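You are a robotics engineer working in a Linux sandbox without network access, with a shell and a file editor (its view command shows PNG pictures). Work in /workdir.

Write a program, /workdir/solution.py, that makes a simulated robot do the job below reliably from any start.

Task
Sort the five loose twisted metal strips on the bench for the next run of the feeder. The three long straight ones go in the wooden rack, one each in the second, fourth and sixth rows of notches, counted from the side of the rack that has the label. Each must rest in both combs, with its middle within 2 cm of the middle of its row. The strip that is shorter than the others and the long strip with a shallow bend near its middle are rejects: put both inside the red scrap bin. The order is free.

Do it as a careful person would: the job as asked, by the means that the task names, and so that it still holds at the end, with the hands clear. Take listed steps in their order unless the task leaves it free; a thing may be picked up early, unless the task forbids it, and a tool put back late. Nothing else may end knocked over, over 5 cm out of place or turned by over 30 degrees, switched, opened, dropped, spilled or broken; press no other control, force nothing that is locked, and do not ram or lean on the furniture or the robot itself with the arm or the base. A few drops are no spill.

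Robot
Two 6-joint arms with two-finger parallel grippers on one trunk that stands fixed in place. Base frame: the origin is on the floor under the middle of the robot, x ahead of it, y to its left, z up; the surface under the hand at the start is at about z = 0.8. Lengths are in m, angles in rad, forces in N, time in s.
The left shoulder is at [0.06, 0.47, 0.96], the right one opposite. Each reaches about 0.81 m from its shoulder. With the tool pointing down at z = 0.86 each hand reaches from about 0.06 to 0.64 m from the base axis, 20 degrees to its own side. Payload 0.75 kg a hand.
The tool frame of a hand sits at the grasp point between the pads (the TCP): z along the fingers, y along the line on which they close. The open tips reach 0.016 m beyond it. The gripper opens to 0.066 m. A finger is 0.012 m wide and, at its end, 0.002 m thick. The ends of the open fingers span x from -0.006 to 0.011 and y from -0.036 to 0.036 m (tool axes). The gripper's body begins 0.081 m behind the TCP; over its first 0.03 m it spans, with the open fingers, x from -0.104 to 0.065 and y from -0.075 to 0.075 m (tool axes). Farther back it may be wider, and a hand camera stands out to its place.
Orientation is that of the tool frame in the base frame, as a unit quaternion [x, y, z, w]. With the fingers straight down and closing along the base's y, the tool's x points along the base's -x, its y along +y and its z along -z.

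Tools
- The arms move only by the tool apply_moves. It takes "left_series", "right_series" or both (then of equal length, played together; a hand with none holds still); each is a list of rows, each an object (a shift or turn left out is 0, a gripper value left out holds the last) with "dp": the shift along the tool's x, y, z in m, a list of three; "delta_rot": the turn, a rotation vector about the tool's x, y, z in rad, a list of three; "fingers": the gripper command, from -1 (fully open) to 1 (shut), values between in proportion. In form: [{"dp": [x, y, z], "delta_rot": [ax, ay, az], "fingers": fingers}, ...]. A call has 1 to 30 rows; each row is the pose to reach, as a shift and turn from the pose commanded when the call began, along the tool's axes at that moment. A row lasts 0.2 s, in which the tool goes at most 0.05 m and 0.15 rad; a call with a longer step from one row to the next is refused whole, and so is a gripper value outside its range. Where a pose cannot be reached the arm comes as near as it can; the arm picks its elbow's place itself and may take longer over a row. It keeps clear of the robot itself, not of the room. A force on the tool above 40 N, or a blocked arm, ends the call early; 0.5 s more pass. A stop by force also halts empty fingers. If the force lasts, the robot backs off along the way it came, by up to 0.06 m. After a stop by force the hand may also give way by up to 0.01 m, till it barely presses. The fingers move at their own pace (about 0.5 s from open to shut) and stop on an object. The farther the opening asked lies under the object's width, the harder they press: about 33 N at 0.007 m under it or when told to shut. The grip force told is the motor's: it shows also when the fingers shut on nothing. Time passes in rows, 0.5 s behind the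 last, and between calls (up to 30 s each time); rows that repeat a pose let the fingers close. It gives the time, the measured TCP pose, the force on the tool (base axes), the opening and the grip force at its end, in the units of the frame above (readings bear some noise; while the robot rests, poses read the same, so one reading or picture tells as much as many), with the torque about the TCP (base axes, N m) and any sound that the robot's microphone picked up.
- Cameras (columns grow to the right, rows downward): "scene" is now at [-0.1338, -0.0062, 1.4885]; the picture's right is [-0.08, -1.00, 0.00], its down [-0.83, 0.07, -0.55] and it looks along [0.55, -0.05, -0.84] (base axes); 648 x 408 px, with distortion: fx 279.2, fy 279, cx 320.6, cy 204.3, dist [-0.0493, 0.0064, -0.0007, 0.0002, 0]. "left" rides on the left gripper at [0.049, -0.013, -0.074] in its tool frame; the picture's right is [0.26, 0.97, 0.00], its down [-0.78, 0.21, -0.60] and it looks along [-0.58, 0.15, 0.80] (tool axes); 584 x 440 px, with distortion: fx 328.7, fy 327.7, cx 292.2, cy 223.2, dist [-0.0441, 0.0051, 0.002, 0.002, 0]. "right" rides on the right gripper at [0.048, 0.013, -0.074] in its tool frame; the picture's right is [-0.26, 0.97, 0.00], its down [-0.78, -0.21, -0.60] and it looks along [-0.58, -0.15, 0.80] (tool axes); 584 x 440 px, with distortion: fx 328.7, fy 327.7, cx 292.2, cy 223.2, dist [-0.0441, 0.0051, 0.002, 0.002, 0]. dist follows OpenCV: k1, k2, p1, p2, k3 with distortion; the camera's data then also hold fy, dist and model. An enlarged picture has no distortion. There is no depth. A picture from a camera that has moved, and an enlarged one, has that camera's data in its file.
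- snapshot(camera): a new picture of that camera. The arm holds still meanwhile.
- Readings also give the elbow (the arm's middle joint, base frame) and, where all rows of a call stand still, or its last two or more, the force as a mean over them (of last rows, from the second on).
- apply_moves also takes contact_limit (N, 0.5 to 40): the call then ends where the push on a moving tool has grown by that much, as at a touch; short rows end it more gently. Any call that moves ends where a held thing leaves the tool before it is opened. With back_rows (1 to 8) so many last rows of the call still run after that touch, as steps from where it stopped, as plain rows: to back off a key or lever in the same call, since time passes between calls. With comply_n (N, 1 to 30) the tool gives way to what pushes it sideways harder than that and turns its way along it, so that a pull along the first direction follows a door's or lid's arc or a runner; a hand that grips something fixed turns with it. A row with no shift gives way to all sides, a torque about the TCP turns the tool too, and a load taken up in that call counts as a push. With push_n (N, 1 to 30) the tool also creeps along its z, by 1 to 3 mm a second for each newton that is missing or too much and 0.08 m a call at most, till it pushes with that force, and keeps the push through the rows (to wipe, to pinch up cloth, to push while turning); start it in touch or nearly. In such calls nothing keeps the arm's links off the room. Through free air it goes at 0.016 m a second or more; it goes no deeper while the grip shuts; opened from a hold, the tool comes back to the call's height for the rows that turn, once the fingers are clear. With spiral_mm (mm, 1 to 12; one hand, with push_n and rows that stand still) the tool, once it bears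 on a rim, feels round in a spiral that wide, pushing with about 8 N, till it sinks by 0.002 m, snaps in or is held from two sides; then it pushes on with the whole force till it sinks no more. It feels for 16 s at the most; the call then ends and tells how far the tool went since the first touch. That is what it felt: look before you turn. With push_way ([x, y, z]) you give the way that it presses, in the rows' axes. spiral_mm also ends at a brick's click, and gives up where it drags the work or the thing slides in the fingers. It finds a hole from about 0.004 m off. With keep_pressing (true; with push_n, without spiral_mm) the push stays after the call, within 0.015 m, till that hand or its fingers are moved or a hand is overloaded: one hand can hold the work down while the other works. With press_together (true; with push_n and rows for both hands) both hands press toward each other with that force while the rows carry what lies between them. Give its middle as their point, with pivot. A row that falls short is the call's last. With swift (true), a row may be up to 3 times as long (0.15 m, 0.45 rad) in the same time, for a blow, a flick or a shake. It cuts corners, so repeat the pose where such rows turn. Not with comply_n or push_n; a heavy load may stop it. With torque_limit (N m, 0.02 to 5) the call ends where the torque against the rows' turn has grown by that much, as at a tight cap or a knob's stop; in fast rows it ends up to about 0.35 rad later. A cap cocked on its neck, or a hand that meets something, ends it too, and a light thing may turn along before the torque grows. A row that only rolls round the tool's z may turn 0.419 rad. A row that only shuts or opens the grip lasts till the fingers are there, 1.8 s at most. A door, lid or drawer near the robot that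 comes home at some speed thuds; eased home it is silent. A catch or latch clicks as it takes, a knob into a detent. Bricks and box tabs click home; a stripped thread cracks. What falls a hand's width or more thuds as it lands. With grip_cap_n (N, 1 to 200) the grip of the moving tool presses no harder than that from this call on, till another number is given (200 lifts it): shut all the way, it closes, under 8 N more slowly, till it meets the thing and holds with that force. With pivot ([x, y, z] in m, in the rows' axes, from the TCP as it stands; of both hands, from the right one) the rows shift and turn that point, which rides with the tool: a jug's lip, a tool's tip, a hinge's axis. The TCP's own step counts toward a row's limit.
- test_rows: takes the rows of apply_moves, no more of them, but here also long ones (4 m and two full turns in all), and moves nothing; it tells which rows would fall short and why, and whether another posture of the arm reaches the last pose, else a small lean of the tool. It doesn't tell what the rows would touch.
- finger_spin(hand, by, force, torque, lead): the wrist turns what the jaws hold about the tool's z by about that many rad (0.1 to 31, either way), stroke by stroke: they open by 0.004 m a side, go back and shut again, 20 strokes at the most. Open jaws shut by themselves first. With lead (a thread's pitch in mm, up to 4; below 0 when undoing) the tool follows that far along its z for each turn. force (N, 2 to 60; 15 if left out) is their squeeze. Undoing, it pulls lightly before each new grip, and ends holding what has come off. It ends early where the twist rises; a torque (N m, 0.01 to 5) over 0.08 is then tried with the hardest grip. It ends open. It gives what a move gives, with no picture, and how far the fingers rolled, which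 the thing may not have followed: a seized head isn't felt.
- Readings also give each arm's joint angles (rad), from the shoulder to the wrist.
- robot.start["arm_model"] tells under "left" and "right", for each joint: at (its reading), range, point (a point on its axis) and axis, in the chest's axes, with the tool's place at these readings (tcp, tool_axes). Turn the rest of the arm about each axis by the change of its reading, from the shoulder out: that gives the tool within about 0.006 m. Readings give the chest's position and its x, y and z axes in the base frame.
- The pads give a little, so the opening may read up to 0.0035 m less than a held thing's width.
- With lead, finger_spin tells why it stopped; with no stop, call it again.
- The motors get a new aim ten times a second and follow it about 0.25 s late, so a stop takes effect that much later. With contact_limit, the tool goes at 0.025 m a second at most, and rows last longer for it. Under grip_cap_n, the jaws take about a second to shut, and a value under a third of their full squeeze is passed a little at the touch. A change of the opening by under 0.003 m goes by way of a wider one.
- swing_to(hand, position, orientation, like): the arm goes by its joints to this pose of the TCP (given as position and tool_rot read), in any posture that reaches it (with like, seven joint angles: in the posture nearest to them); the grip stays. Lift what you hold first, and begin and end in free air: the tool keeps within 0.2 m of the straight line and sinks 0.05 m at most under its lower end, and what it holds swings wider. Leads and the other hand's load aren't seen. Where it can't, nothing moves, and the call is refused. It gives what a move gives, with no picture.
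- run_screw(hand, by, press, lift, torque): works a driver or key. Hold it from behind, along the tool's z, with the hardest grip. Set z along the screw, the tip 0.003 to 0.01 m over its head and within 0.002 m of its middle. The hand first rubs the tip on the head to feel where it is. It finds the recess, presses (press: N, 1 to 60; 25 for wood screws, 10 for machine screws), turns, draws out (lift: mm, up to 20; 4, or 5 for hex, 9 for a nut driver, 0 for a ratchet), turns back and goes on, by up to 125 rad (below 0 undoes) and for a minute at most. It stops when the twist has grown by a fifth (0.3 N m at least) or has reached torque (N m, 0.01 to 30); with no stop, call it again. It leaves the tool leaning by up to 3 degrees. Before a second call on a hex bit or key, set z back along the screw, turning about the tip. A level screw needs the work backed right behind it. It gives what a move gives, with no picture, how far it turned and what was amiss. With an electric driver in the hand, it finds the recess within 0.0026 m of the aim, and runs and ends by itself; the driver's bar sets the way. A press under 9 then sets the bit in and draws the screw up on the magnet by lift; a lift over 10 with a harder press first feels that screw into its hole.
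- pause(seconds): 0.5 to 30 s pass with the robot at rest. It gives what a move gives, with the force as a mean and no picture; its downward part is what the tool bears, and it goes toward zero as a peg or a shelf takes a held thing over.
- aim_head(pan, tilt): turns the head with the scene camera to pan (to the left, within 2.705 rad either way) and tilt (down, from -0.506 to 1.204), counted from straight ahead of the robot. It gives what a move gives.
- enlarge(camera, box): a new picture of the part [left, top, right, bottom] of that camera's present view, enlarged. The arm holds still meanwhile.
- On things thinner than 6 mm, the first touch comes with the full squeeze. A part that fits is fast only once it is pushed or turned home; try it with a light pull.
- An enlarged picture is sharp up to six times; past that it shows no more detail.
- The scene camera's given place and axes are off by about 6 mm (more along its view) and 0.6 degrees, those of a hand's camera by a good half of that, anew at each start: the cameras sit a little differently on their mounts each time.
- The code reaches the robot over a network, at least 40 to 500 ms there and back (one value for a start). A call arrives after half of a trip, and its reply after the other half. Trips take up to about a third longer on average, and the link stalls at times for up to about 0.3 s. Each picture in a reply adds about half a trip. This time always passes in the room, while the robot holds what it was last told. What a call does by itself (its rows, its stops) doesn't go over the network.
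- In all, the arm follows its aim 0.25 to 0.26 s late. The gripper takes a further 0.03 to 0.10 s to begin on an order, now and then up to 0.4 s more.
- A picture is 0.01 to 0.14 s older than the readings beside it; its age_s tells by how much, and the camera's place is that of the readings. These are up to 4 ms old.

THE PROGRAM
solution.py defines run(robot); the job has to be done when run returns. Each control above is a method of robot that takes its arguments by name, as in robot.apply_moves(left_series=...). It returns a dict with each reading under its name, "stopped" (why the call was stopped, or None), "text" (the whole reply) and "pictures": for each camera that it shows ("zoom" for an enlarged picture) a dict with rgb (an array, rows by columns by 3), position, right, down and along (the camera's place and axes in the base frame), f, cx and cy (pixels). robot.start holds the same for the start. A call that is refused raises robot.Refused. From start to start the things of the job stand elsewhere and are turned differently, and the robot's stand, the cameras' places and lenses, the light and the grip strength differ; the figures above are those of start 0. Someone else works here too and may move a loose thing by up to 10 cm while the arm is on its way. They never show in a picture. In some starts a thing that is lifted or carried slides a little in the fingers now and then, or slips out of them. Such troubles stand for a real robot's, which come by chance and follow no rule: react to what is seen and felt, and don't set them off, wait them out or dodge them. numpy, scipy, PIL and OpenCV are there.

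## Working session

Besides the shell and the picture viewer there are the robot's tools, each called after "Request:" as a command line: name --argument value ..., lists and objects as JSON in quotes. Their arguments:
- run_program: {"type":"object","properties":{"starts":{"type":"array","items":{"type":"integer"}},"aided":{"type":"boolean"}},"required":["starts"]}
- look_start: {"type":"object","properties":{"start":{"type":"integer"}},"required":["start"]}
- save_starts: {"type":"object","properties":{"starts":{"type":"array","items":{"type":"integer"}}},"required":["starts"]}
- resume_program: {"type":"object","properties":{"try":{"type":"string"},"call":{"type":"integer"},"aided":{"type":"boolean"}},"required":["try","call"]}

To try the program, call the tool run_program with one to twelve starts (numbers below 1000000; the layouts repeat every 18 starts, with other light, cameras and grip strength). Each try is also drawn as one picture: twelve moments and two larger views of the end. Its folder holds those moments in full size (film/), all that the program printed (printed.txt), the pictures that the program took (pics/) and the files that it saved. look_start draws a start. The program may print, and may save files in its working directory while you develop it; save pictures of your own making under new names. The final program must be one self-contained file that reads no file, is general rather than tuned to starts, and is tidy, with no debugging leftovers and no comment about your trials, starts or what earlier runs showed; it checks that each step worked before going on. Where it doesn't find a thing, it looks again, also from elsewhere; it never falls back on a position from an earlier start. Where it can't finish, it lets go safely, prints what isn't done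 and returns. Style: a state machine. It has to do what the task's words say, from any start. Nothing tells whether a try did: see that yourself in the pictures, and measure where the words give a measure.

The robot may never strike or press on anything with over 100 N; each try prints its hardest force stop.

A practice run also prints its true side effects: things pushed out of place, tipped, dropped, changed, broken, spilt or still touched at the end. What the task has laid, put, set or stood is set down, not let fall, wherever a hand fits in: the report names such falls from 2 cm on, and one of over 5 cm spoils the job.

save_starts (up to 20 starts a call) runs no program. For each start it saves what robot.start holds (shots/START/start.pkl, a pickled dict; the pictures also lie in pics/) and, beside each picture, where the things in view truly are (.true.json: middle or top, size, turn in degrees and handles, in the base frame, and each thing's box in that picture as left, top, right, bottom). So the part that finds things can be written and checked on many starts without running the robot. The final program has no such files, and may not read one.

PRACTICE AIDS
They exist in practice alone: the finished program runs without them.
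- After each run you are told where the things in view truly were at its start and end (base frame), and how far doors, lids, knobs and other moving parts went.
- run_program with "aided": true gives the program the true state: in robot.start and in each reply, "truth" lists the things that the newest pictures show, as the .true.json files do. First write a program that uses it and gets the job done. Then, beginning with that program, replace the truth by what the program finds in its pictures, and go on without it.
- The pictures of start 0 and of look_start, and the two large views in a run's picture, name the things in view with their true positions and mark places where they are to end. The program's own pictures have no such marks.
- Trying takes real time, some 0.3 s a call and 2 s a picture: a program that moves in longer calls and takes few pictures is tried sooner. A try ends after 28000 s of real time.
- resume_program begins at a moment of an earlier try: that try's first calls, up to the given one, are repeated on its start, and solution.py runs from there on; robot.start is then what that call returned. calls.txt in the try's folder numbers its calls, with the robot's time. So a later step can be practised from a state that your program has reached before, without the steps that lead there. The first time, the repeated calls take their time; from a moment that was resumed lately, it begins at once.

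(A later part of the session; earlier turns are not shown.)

Request:
run_program --starts '[6,8,11,16]' --aided true

```text
start 6: the program ran to its end; ended at 772 s after 313 calls; force stops 0; side effects: none; picture: runs/017_start6/film.png
truly, at the start (base frame, m): twisted metal strip middle [0.431, -0.325, 0.809], turned -90.0 degrees; sixth rack groove top [0.64, -0.28, 0.824], turned -90.0 degrees; twisted metal strip middle [0.328, -0.314, 0.809], turned -90.0 degrees; fourth rack groove top [0.58, -0.28, 0.824], turned -90.0 degrees; twisted metal strip middle [0.231, -0.302, 0.809], turned -90.0 degrees; second rack groove top [0.52, -0.28, 0.824], turned -90.0 degrees; short twisted strip middle [0.265, 0.236, 0.809], turned -99.0 degrees; red scrap bin middle [0.52, 0.12, 0.862], turned 0.0 degrees; bent twisted strip middle [0.379, 0.12, 0.809], turned -90.0 degrees; wooden strip rack middle [0.565, -0.28, 0.816], turned -90.0 degrees; pliers middle [0.571, -0.533, 0.808], turned 0.0 degrees
truly, at the end (base frame, m): twisted metal strip middle [0.582, -0.279, 0.833], turned -90.0 degrees; sixth rack groove top [0.641, -0.28, 0.824], turned -90.0 degrees; twisted metal strip middle [0.642, -0.278, 0.833], turned -90.0 degrees; fourth rack groove top [0.581, -0.279, 0.824], turned -90.0 degrees; twisted metal strip middle [0.52, -0.28, 0.833], turned -90.0 degrees; second rack groove top [0.521, -0.279, 0.824], turned -90.0 degrees; short twisted strip middle [0.579, 0.161, 0.813], turned -91.0 degrees; red scrap bin middle [0.52, 0.12, 0.862], turned 0.0 degrees; bent twisted strip middle [0.56, 0.134, 0.813], turned -93.0 degrees; second tube brush tuft middle [0.471, 0.402, 0.814], slid to -0.0 (shut 0.0, open 0.002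); first tube brush tuft middle [0.479, 0.402, 0.814], slid to -0.0 (shut 0.0, open 0.002); third tube brush tuft middle [0.471, 0.402, 0.806], slid to -0.0 (shut 0.0, open 0.002); fourth tube brush tuft middle [0.479, 0.402, 0.806], slid to -0.0 (shut 0.0, open 0.002); red emergency stop middle [0.628, 0.458, 0.892], slid to 0.0 (shut 0.0, open 0.008); brass push rod middle [0.524, 0.55, 0.81], turned -89.0 degrees; pliers middle [0.571, -0.533, 0.808], turned 0.0 degrees
truly, parts that move: second tube brush tuft slides from 0 (shut) to 2 (open) mm: -0 at the start, -0 to -0 on the way, -0 at the end; first tube brush tuft slides from 0 (shut) to 2 (open) mm: -0 at the start, -0 to -0 on the way, -0 at the end; third tube brush tuft slides from 0 (shut) to 2 (open) mm: -0 at the start, -0 to -0 on the way, -0 at the end; red emergency stop slides from 0 (shut) to 8 (open) mm: 0 at the start, 0 to 0 on the way, 0 at the end; black lift switch turns from 0 (shut) to 60 (open) degrees: 0 at the start, 0 to 0 on the way, 0 at the end; black pusher bar slides from 0 (shut) to 68 (open) mm: 0 at the start, 0 to 0 on the way, 0 at the end; green feed button slides from 0 (shut) to 5 (open) mm: -0 at the start, -0 to -0 on the way, -0 at the end; fourth tube brush tuft slides from 0 (shut) to 2 (open) mm: -0 at the start, -0 to -0 on the way, -0 at the end
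faults 6 {1: ('drop', 0.55), 4: ('move', (-0.02, 0.06, 0.0)), 5: ('drop', 0.8)}
carry: injected drop
approach: the strip is no longer where it was
carry: injected drop
Done: three strips are racked, two are in the bin.
picks 8 time 767.2

start 8: the program ran to its end; ended at 573 s after 271 calls; force stops 0; side effects: bent strip was dropped, not set down; bent twisted strip was let fall 14 cm into its place; picture: runs/017_start8/film.png
truly, at the start (base frame, m): twisted metal strip middle [0.441, -0.285, 0.809], turned -90.0 degrees; sixth rack groove top [0.64, -0.23, 0.824], turned -90.0 degrees; twisted metal strip middle [0.35, -0.28, 0.809], turned -90.0 degrees; fourth rack groove top [0.58, -0.23, 0.824], turned -90.0 degrees; twisted metal strip middle [0.272, -0.266, 0.809], turned -90.0 degrees; second rack groove top [0.52, -0.23, 0.824], turned -90.0 degrees; short twisted strip middle [0.26, 0.177, 0.809], turned 94.0 degrees; red scrap bin middle [0.52, 0.17, 0.862], turned 0.0 degrees; bent twisted strip middle [0.378, 0.068, 0.809], turned -83.0 degrees; wooden strip rack middle [0.565, -0.23, 0.816], turned -90.0 degrees; pliers middle [0.571, -0.483, 0.808], turned 0.0 degrees
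truly, at the end (base frame, m): twisted metal strip middle [0.649, -0.228, 0.833], turned -90.0 degrees; sixth rack groove top [0.65, -0.229, 0.824], turned -90.0 degrees; twisted metal strip middle [0.589, -0.23, 0.833], turned -90.0 degrees; fourth rack groove top [0.59, -0.229, 0.824], turned -90.0 degrees; twisted metal strip middle [0.529, -0.232, 0.833], turned -90.0 degrees; second rack groove top [0.53, -0.23, 0.824], turned -90.0 degrees; short twisted strip middle [0.574, 0.208, 0.813], turned 90.0 degrees; red scrap bin middle [0.52, 0.17, 0.862], turned 0.0 degrees; bent twisted strip middle [0.473, 0.15, 0.813], turned -86.0 degrees; second tube brush tuft middle [0.471, 0.452, 0.814], slid to -0.0 (shut 0.0, open 0.002); first tube brush tuft middle [0.479, 0.452, 0.814], slid to -0.0 (shut 0.0, open 0.002); third tube brush tuft middle [0.471, 0.452, 0.806], slid to -0.0 (shut 0.0, open 0.002); red emergency stop middle [0.628, 0.508, 0.892], slid to 0.0 (shut 0.0, open 0.008); pliers middle [0.571, -0.483, 0.808], turned 0.0 degrees; brass push rod middle [0.524, 0.6, 0.81], turned -89.0 degrees; black lift switch middle [0.628, 0.575, 0.876], turned to 0.0 degrees (shut 0.0, open 60.0)
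truly, parts that move: second tube brush tuft slides from 0 (shut) to 2 (open) mm: -0 at the start, -0 to -0 on the way, -0 at the end; first tube brush tuft slides from 0 (shut) to 2 (open) mm: -0 at the start, -0 to -0 on the way, -0 at the end; third tube brush tuft slides from 0 (shut) to 2 (open) mm: -0 at the start, -0 to -0 on the way, -0 at the end; black lift switch turns from 0 (shut) to 60 (open) degrees: 0 at the start, 0 to 0 on the way, 0 at the end; red emergency stop slides from 0 (shut) to 8 (open) mm: 0 at the start, 0 to 0 on the way, 0 at the end; wooden strip lift slides from 0 (shut) to 50 (open) mm: -0 at the start, -0 to -0 on the way, -0 at the end; fourth tube brush tuft slides from 0 (shut) to 2 (open) mm: -0 at the start, -0 to -0 on the way, -0 at the end; green feed button slides from 0 (shut) to 5 (open) mm: -0 at the start, -0 to -0 on the way, -0 at the end
faults 8 {2: ('drop', 0.75), 4: ('slide', 1.5, 5), 5: ('drop', 0.5)}
carry: injected drop
recover: the left arm cannot reach a pose
carry: injected drop
Done: three strips are racked, two are in the bin.
picks 6 time 568.6

start 11: the program ran to its end; ended at 732 s after 312 calls; force stops 0; side effects: none; picture: runs/017_start11/film.png
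truly, at the start (base frame, m): twisted metal strip middle [0.425, -0.325, 0.809], turned -90.0 degrees; sixth rack groove top [0.64, -0.28, 0.824], turned -90.0 degrees; twisted metal strip middle [0.332, -0.322, 0.809], turned -90.0 degrees; fourth rack groove top [0.58, -0.28, 0.824], turned -90.0 degrees; twisted metal strip middle [0.207, -0.275, 0.809], turned -90.0 degrees; second rack groove top [0.52, -0.28, 0.824], turned -90.0 degrees; short twisted strip middle [0.236, 0.197, 0.809], turned 98.0 degrees; red scrap bin middle [0.525, 0.129, 0.862], turned 1.0 degrees; bent twisted strip middle [0.373, 0.119, 0.809], turned 98.0 degrees; second tube brush tuft middle [0.471, 0.402, 0.814], slid to -0.0 (shut 0.0, open 0.002); first tube brush tuft middle [0.479, 0.402, 0.814], slid to -0.0 (shut 0.0, open 0.002); third tube brush tuft middle [0.471, 0.402, 0.806], slid to -0.0 (shut 0.0, open 0.002); red emergency stop middle [0.628, 0.458, 0.892], slid to 0.0 (shut 0.0, open 0.008); brass push rod middle [0.524, 0.55, 0.81], turned -89.0 degrees; black lift switch middle [0.628, 0.525, 0.876], turned to 0.0 degrees (shut 0.0, open 60.0); wooden strip rack middle [0.565, -0.28, 0.816], turned -90.0 degrees
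truly, at the end (base frame, m): twisted metal strip middle [0.64, -0.279, 0.833], turned 90.0 degrees; sixth rack groove top [0.639, -0.28, 0.824], turned -90.0 degrees; twisted metal strip middle [0.579, -0.281, 0.833], turned -90.0 degrees; fourth rack groove top [0.579, -0.28, 0.824], turned -90.0 degrees; twisted metal strip middle [0.518, -0.28, 0.833], turned -90.0 degrees; second rack groove top [0.519, -0.28, 0.824], turned -90.0 degrees; short twisted strip middle [0.496, 0.167, 0.813], turned 92.0 degrees; red scrap bin middle [0.525, 0.129, 0.862], turned 1.0 degrees; bent twisted strip middle [0.563, 0.138, 0.813], turned 85.0 degrees; second tube brush tuft middle [0.471, 0.402, 0.814], slid to -0.0 (shut 0.0, open 0.002); first tube brush tuft middle [0.479, 0.402, 0.814], slid to -0.0 (shut 0.0, open 0.002); third tube brush tuft middle [0.471, 0.402, 0.806], slid to -0.0 (shut 0.0, open 0.002); fourth tube brush tuft middle [0.479, 0.402, 0.806], slid to -0.0 (shut 0.0, open 0.002); red emergency stop middle [0.628, 0.458, 0.892], slid to 0.0 (shut 0.0, open 0.008); brass push rod middle [0.524, 0.55, 0.81], turned -89.0 degrees; pliers middle [0.571, -0.533, 0.808], turned 0.0 degrees
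truly, parts that move: second tube brush tuft slides from 0 (shut) to 2 (open) mm: -0 at the start, -0 to -0 on the way, -0 at the end; first tube brush tuft slides from 0 (shut) to 2 (open) mm: -0 at the start, -0 to -0 on the way, -0 at the end; third tube brush tuft slides from 0 (shut) to 2 (open) mm: -0 at the start, -0 to -0 on the way, -0 at the end; red emergency stop slides from 0 (shut) to 8 (open) mm: 0 at the start, 0 to 0 on the way, 0 at the end; black lift switch turns from 0 (shut) to 60 (open) degrees: 0 at the start, 0 to 0 on the way, 0 at the end; green feed button slides from 0 (shut) to 5 (open) mm: -0 at the start, -0 to -0 on the way, -0 at the end; wooden strip lift slides from 0 (shut) to 50 (open) mm: -0 at the start, -0 to -0 on the way, -0 at the end; fourth tube brush tuft slides from 0 (shut) to 2 (open) mm: -0 at the start, -0 to -0 on the way, -0 at the end
faults 11 {1: ('move', (0.0, -0.08, 0.0)), 2: ('slide', 1, 6), 3: ('goal', (-0.03, 0.04, 0.1)), 5: ('drop', 0.97)}
lay: the strip has shifted in the fingers
carry: injected drop
Done: three strips are racked, two are in the bin.
picks 6 time 726.8

start 16: the program ran to its end; ended at 659 s after 299 calls; force stops 0; side effects: none; picture: runs/017_start16/film.png
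truly, at the start (base frame, m): twisted metal strip middle [0.475, -0.378, 0.809], turned -90.0 degrees; sixth rack groove top [0.69, -0.33, 0.824], turned -90.0 degrees; twisted metal strip middle [0.361, -0.383, 0.809], turned -90.0 degrees; fourth rack groove top [0.63, -0.33, 0.824], turned -90.0 degrees; twisted metal strip middle [0.293, -0.379, 0.809], turned -90.0 degrees; second rack groove top [0.57, -0.33, 0.824], turned -90.0 degrees; short twisted strip middle [0.293, 0.028, 0.809], turned -98.0 degrees; red scrap bin middle [0.57, 0.07, 0.862], turned 0.0 degrees; bent twisted strip middle [0.408, 0.078, 0.809], turned -93.0 degrees; second tube brush tuft middle [0.521, 0.352, 0.814], slid to -0.0 (shut 0.0, open 0.002); first tube brush tuft middle [0.529, 0.352, 0.814], slid to -0.0 (shut 0.0, open 0.002); third tube brush tuft middle [0.521, 0.352, 0.806], slid to -0.0 (shut 0.0, open 0.002); brass push rod middle [0.574, 0.5, 0.81], turned -89.0 degrees; red emergency stop middle [0.678, 0.408, 0.892], slid to 0.0 (shut 0.0, open 0.008); black lift switch middle [0.678, 0.475, 0.876], turned to 0.0 degrees (shut 0.0, open 60.0); green feed button middle [0.678, 0.54, 0.87], slid to -0.0 (shut 0.0, open 0.005)
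truly, at the end (base frame, m): twisted metal strip middle [0.692, -0.329, 0.833], turned -91.0 degrees; sixth rack groove top [0.693, -0.332, 0.824], turned -91.0 degrees; twisted metal strip middle [0.634, -0.331, 0.833], turned 89.0 degrees; fourth rack groove top [0.633, -0.331, 0.824], turned -91.0 degrees; twisted metal strip middle [0.571, -0.328, 0.833], turned -91.0 degrees; second rack groove top [0.573, -0.33, 0.824], turned -91.0 degrees; short twisted strip middle [0.619, 0.111, 0.813], turned -90.0 degrees; red scrap bin middle [0.57, 0.07, 0.862], turned 0.0 degrees; bent twisted strip middle [0.622, 0.08, 0.824], turned -92.0 degrees; second tube brush tuft middle [0.521, 0.352, 0.814], slid to -0.0 (shut 0.0, open 0.002); first tube brush tuft middle [0.529, 0.352, 0.814], slid to -0.0 (shut 0.0, open 0.002); third tube brush tuft middle [0.521, 0.352, 0.806], slid to -0.0 (shut 0.0, open 0.002); marker pen middle [0.34, 0.75, 0.809], turned -90.0 degrees; brass push rod middle [0.574, 0.5, 0.81], turned -89.0 degrees
truly, parts that move: second tube brush tuft slides from 0 (shut) to 2 (open) mm: -0 at the start, -0 to -0 on the way, -0 at the end; first tube brush tuft slides from 0 (shut) to 2 (open) mm: -0 at the start, -0 to -0 on the way, -0 at the end; third tube brush tuft slides from 0 (shut) to 2 (open) mm: -0 at the start, -0 to -0 on the way, -0 at the end; red emergency stop slides from 0 (shut) to 8 (open) mm: 0 at the start, 0 to 0 on the way, 0 at the end; black lift switch turns from 0 (shut) to 60 (open) degrees: 0 at the start, 0 to 0 on the way, 0 at the end; green feed button slides from 0 (shut) to 5 (open) mm: -0 at the start, -0 to -0 on the way, -0 at the end; black pusher bar slides from 0 (shut) to 68 (open) mm: 0 at the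 start, 0 to 0 on the way, 0 at the end; blue reset button slides from 0 (shut) to 5 (open) mm: -0 at the start, -0 to -0 on the way, -0 at the end
faults 16 {3: ('drop', 0.9), 5: ('goal', (-0.02, -0.05, -0.1)), 6: ('move', (0.0, 0.04, 0.0))}
carry: injected drop
Done: three strips are racked, two are in the bin.
picks 6 time 654.7
```

```bash
cd /workdir && ls && wc -l src/* && for d in runs/017_start*; do echo == $d; cat $d/printed.txt | tail -20; done
```

```text
__pycache__
bak
dev
pics
runs
shots
solution.py
src
start0
  122 src/a_geometry.py
  212 src/b_vision.py
  255 src/c_models.py
  236 src/d_strips.py
  228 src/e_arm.py
   93 src/f_calibration.py
  243 src/g_planner.py
  197 src/h_cell.py
  332 src/i_job.py
 1918 total
== runs/017_start11
faults 11 {1: ('move', (0.0, -0.08, 0.0)), 2: ('slide', 1, 6), 3: ('goal', (-0.03, 0.04, 0.1)), 5: ('drop', 0.97)}
lay: the strip has shifted in the fingers
carry: injected drop
Done: three strips are racked, two are in the bin.
picks 6 time 726.8
== runs/017_start16
faults 16 {3: ('drop', 0.9), 5: ('goal', (-0.02, -0.05, -0.1)), 6: ('move', (0.0, 0.04, 0.0))}
carry: injected drop
Done: three strips are racked, two are in the bin.
picks 6 time 654.7
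== runs/017_start6
faults 6 {1: ('drop', 0.55), 4: ('move', (-0.02, 0.06, 0.0)), 5: ('drop', 0.8)}
carry: injected drop
approach: the strip is no longer where it was
carry: injected drop
Done: three strips are racked, two are in the bin.
picks 8 time 767.2
== runs/017_start8
faults 8 {2: ('drop', 0.75), 4: ('slide', 1.5, 5), 5: ('drop', 0.5)}
carry: injected drop
recover: the left arm cannot reach a pose
carry: injected drop
Done: three strips are racked, two are in the bin.
picks 6 time 568.6
```

```bash
cd /workdir && cat src/i_job.py
```

```text
# ---------------------------------------------------------------- the state machine

class Job:
    """Each state is a method that returns the next state. A Setback leads to recover."""

    HEAD_AIMS = [(-0.15, 0.8), (-0.1, 0.9), (-0.25, 0.75), (0.0, 0.8), (-0.15, 0.7)]
    MOST_STEPS, MOST_SETBACKS, MOST_PICKS, MOST_SEARCHES = 300, 20, 20, 2

    def __init__(self, robot):
        self.robot, self.cell = robot, Cell(robot)
        self.aims, self.calibrated = list(self.HEAD_AIMS), False
        self.setbacks = self.picks = self.searches = self.troubles_with_load = 0
        self.inspected, self.tried_grasps = [], []
        self.arm = self.strip = self.goal = self.ignored = self.grasp_pose = self.held = self.release_pose = None

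    def run(self):
        state = self.locate
        for _ in range(self.MOST_STEPS):
            try:
                state = state()
            except (Setback, self.robot.Refused) as trouble:
                print(f"{state.__name__}: {trouble}")
                self.setbacks += 1
                state = self.recover
            if state is None or self.setbacks > self.MOST_SETBACKS:
                break
        self.finish()

    def locate(self):
        """Find rack and bin, with the head aimed differently each time."""
        cell, self.calibrated = self.cell, False
        if not self.aims:
            return None
        for arm in cell.arms:
            cell.park(arm)
        cell.begin(*self.aims.pop(0))
        cell.rack, cell.bin = (cell.find_fixture(kind, view) for kind, view in zip((Rack, Bin), cell.tiles()))
        cell.find_feeder()
        return self.calibrate

    def calibrate(self):
        cell = self.cell
        for arm, fixture, tile, distances, height in ((cell.right, cell.rack, cell.TILES[0], (0.2, 0.36), 0.94),
                                                      (cell.left, cell.bin, cell.TILES[1], (0.3, 0.5), 1.0)):
            worked = cell.calibrate(arm, fixture, distances, height)
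            way = cell.track(fixture, cell.scene_view(tile), least=np.inf)
            if not worked or way is None or way > 0.004:
                raise Setback(f"the {arm.hand} arm's pictures do not agree with the scene camera's")
            cell.find_feeder()
        self.calibrated = True
        return self.survey

    def survey(self):
        """With the arms out of the way, see what has moved and what is left to do."""
        cell = self.cell
        for arm in cell.arms:
            cell.park(arm)
        views = cell.tiles()
        if any(cell.track(fixture, view) is None for fixture, view in zip((cell.rack, cell.bin), views)):
            return self.locate
        views = [view.without([cell.bin]) for view in views]
        cell.review(views)
        for order in (views, views[::-1]):
            for strip in cell.discover(order, BENCH_Z + 0.015):
                self.note(strip)
        return self.choose

    def note(self, strip):
        """Take in a strip that the scene camera has found, after a closer look."""
        for _ in range(3):
            guess, strip = strip, strip.measured([self.cell.scene_view(strip.surroundings)], Strip.NEARBY)
            if np.linalg.norm(strip.middle - guess.middle) < 0.015:
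                break
        self.cell.loose.append(strip)

    def doubtful(self):
        """The loose strips that need a look from near by: those off the bench's top, or too many of their kind."""
        cell = self.cell
        kinds = [strip.kind for strip in (*cell.loose, *cell.racked.values())]
        strips = [strip for strip in cell.loose if strip not in self.inspected]
        return ([strip for strip in strips if strip.raised or cell.bin.surrounds(strip.middle)]
                or [strip for strip in strips if kinds.count(strip.kind) > KINDS[strip.kind]])

    def choose(self):
        """Pick the next strip, the arm, the goal and the grasp."""
        cell = self.cell
        for self.strip in self.doubtful():
            self.goal = None
            self.arm = cell.left if self.strip.middle[1] > -0.1 else cell.right
            return self.inspect
        if self.picks == self.MOST_PICKS:
            return None
        for self.strip, self.arm, self.goal, self.ignored in self.routes():
            self.grasp_pose = cell.planner(self.arm, self.ignored).grasp(self.strip, self.goal, self.staleness)
            if self.grasp_pose is not None:
                self.picks += 1
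                return self.approach
        return self.search if cell.missing else None

    def routes(self):
        """Ways to go on, the best first: a strip, an arm, a goal and the strips that the fingers may touch."""
        cell = self.cell
        strips = sorted(cell.loose, key=lambda strip: (not strip.raised, list(KINDS).index(strip.kind), -strip.middle[0]))
        for direct, jostle in ((True, False), (False, False), (True, True), (False, True)):
            for strip in strips:
                goal = self.goal_for(strip) if direct else BenchGoal()
                for arm in cell.arms[::1 if strip.kind == "straight" else -1] if goal else ():
                    yield strip, arm, goal, cell.loose[:] if jostle else [strip]

    def goal_for(self, strip):
        """The bin for a reject; else the farthest free row, or the nearest for a strip that lies on the rack."""
        rack = self.cell.rack
        if strip.kind != "straight":
            return BinGoal(self.cell.bin)
        rows = [row for row in ROWS if row not in self.cell.racked]
        if rack.surrounds(strip.middle):
            rows.sort(key=lambda row: abs(rack.seat(row)[0] - rack.local(strip.middle)[0]))
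        return RowGoal(rack, rows[0]) if rows else None

    def staleness(self, tools):
        """A cost for grasps like those that were tried before."""
        return sum(8.0 * (np.linalg.norm(tools[:, :3, 3] - tried[:3, 3], axis=1) < 0.015) for tried in self.tried_grasps)

    def approach(self):
        """Come down on the strip in stages, and correct the grasp by a picture at each."""
        cell, arm = self.cell, self.arm
        for height, speed, tolerance, spread in ((0.05, 0.04, 0.01, Strip.NEARED), (0, 0.015, 0.002, Strip.STILL)):
            stage = shifted(backed(self.grasp_pose, 0.03), Z * height)
            cell.travel(arm, stage, speed)
            arm.settle(stage, tolerance)
            views = [cell.hand_view(arm)]
            strip = self.strip.fitted(views, spread)
            cell.forget(self.strip)
            if strip.match(views) < Strip.LEAST_MATCH - 0.06:
                raise Setback("the strip is no longer where it was")
            sunk = 0 if strip.raised else BENCH_Z + STRIP_RADIUS - strip.middle[2]
            grasps = cell.planner(arm, self.ignored).grasps(strip.carried(frame(Z * sunk)), self.remoteness)
            self.grasp_pose = shifted(grasps[0][0], -Z * sunk)
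            self.strip = strip
            cell.loose.append(strip)
            if height:
                arm.grip(Planner.OPENING)
        return self.grasp

    def remoteness(self, tools):
        """A cost for grasps unlike the chosen one."""
        return (excess(np.linalg.norm(tools[:, :3, 3] - self.grasp_pose[:3, 3], axis=1), 0.015, 0.001)
                + excess(np.linalg.norm(tools[:, :3, :3] - self.grasp_pose[:3, :3], axis=(1, 2)), 0.04, 0.01))

    def grasp(self):
        arm = self.arm
        self.tried_grasps.append(self.grasp_pose)
        arm.move(backed(self.grasp_pose, Planner.PINCH_HEIGHT), 0.008)
        arm.grip(Planner.PINCH)
        arm.move(self.grasp_pose, 0.003, learn=False)
        self.cell.forget(self.strip)
        held = self.strip.carried(invert(arm.tool()))
        arm.grip(0)
        if not (arm.holds and arm.opening > 0.0026):
            raise Setback("the fingers have no good hold of the strip")
        self.held, self.troubles_with_load = held, 0
        arm.move(shifted(arm.tool(), Z * 0.03))
        return self.lift

    def check_grip(self):
        if not self.arm.holds:
            raise Setback("there is no strip in the fingers")

    def measure_load(self):
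        """See how the strip sits in the fingers, and plan where to let go of it."""
        cell, arm = self.cell, self.arm
        self.check_grip()
        views = [cell.hand_view(arm)]
        strip = self.held.carried(arm.tool())
        views.append(cell.scene_view(strip.surroundings))
        pivot = carry(invert(self.held.pose), X * PAD_X)[0]
        found = strip.sought(views, Strip.HELD, 8, pivot)
        if min(found.match(views[:1]), found.match(views)) < Strip.GOOD_MATCH:
            found = max(found, strip.sought(views, Strip.SLIPPED, 24, pivot), key=lambda fit: fit.match(views))
        if found.match(views) < Strip.LEAST_MATCH:
            raise Setback("the strip in the fingers cannot be made out")
        self.held = found.with_ends(views, 0.03).carried(invert(arm.tool()))
        self.plan_release()

    def plan_release(self):
        tool = self.arm.tool()
        release = self.cell.planner(self.arm).release(self.held.carried(tool), tool, self.goal)
        if not release:
            raise Setback("the strip cannot be laid down as it is held")
        self.release_pose = release[0]

    def lift(self):
        self.measure_load()
        return self.carry

    def carry(self):
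        self.cell.travel(self.arm, shifted(self.release_pose, Z * self.goal.hover), 0.03, self.held.axis())
        return self.align

    def align(self):
        """Over the goal: check that it has not moved and that the strip has not slid."""
        cell, arm, fixture = self.cell, self.arm, self.goal.fixture
        if fixture:
            way = cell.track(fixture, cell.scene_view(cell.TILES[fixture is cell.bin]), least=0.003)
            if way is None or way > 0.003:
                return self.stand_by
        planned = self.release_pose
        self.measure_load()
        return self.lay if np.linalg.norm(gap(planned, self.release_pose)[:3]) < 0.02 else self.carry

    def stand_by(self):
        """The goal seems to have moved: get out of the scene camera's way and look at it."""
        cell, fixture = self.cell, self.goal.fixture
        self.arm.move(shifted(self.arm.tool(), Z * 0.03))
        cell.park(self.arm, self.held.axis())
        views = cell.tiles()
        if cell.track(fixture, views[fixture is cell.bin]) is None:
            raise Setback("the goal is not in sight")
        self.plan_release()
        return self.carry

    def lay(self):
        arm, goal = self.arm, self.goal
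        for height, tolerance in ((goal.hover, 0.003), (0.013, 0.0012)):
            arm.settle(shifted(self.release_pose, Z * height), tolerance)
        self.check_grip()
        views = [self.cell.hand_view(arm)]
        if self.held.carried(arm.tool()).fitted(views, Strip.STILL).match(views) < Strip.LEAST_MATCH:
            raise Setback("the strip has shifted in the fingers")
        arm.land(shifted(self.release_pose, -Z * goal.sink))
        self.strip, self.held = self.held.carried(arm.tool()), None
        self.cell.withdraw(arm, goal.opening)
        arm.grip(FULL_OPENING)
        if goal.fixture is self.cell.rack:
            self.cell.loose.append(self.strip)
            return self.inspect
        return self.check_bin if goal.fixture else self.survey

    def check_bin(self):
        """Count the strips in the bin afresh. One that was seen there before may now lie under the new one."""
        cell = self.cell
        earlier, cell.binned = cell.binned, []
        points = np.vstack([strip.axis(strip.stations(0.03)) for strip in (self.strip, *earlier)])
        cell.sweep(self.arm, points, [0.015], 4)
        if len(cell.binned) == 1:
            top, = cell.binned
            cell.binned += [strip for strip in earlier if strip.length != top.length and top.distance(strip) < 0.02]
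        return self.survey

    def inspect(self):
        """Look at a strip from near by, to tell how it lies."""
        cell, arm, strip, views = self.cell, self.arm, self.strip, []
        others = [other for other in cell.strips if other is not strip]
        for pose in cell.planner(arm, [strip]).lookouts(strip.axis(strip.stations(0.03)), 3):
            cell.travel(arm, pose)
            views.append(cell.hand_view(arm))
            cell.park(arm)
            cell.track(cell.rack, cell.scene_view(cell.TILES[0]))
            both = [view.without(others) for view in (*views, cell.scene_view(strip.surroundings))]
            found = strip.sought(both, Strip.LAID, 12)
            found = (found.with_ends(both, 0.04).fitted(both, Strip.STILL) if self.goal
                     else found.measured(both, Strip.NEARBY))
            if found.match(both[:-1]) > Strip.LEAST_MATCH - 0.04:
                cell.forget(strip)
                cell.file(found)
                self.inspected.append(found)
                return self.survey if self.goal else self.choose
        cell.forget(strip)
        raise Setback("the strip is not to be seen where it should lie")

    def search(self):
        """Look with the hands' cameras for strips that the scene camera does not show."""
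        cell = self.cell
        self.searches += 1
        if self.searches > self.MOST_SEARCHES:
            return None
        area = grid((-0.05, 0.05), np.linspace(-0.16, 0.16, 9), [0.02]).reshape(-1, 3)
        for arm, place in ((cell.left, cell.bin.pose), (cell.right, cell.rack.pose),
                           (cell.left, standing((0.33, 0.15, 0))), (cell.right, standing((0.33, -0.33, 0)))):
            cell.sweep(arm, carry(place, area), (0.015, 0.06, 0.12), 2 * self.searches)
        return self.survey

    def recover(self):
        """After a setback: back off, then go on with the load, set it down, or begin with a new survey."""
        for arm in self.cell.arms:
            if arm.stopped:
                arm.back_off()
        if not self.calibrated:
            return self.locate
        if self.held and self.arm.holds:
            self.troubles_with_load += 1
            if self.troubles_with_load > 2:
                self.goal = BenchGoal()
            return self.rise if self.troubles_with_load < 5 else self.let_go
        self.held = None
        if self.arm and self.arm.opening < Planner.OPENING - 0.005:
            self.cell.withdraw(self.arm, Planner.OPENING)
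        return self.survey

    def rise(self):
        """Take the load up above everything, to see it anew."""
        tool = self.arm.tool()
        self.arm.move(shifted(tool, Z * max(BENCH_Z + BIN_TOP + 0.04 - tool[2, 3], 0.01)))
        return self.lift

    def let_go(self):
        """Lower the load straight down onto whatever is under it, and open."""
        arm, load, self.held = self.arm, self.held.axis(), None
        lowest = shifted(arm.tool(), Z * (BENCH_Z + TIP_Z - arm.tool()[2, 3]))
        rise = self.cell.planner(arm).lifts(lowest[None], Planner.OPENING, [0.004], load)[0, 0]
        arm.move(shifted(lowest, Z * (rise + 0.003)))
        return self.recover

    def finish(self):
        """Leave the hands empty and clear, and tell what is not done."""
        cell = self.cell
        steps = [self.let_go] if self.held and self.arm.holds else []
        for step in (*steps, self.recover, lambda: cell.park(cell.right), lambda: cell.park(cell.left)):
            try:
                step()
            except (Setback, self.robot.Refused) as trouble:
                print(f"finish: {trouble}")
        left = [f"no strip is known to rest in row {row}" for row in sorted(ROWS) if row not in cell.racked]
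        if len(cell.binned) != 2:
            left.append(f"the count of strips seen in the bin is {len(cell.binned)}, not 2")
        print("Not done: " + "; ".join(left) + "." if left else "Done: three strips are racked, two are in the bin.")


def run(robot):
    Job(robot).run()
```

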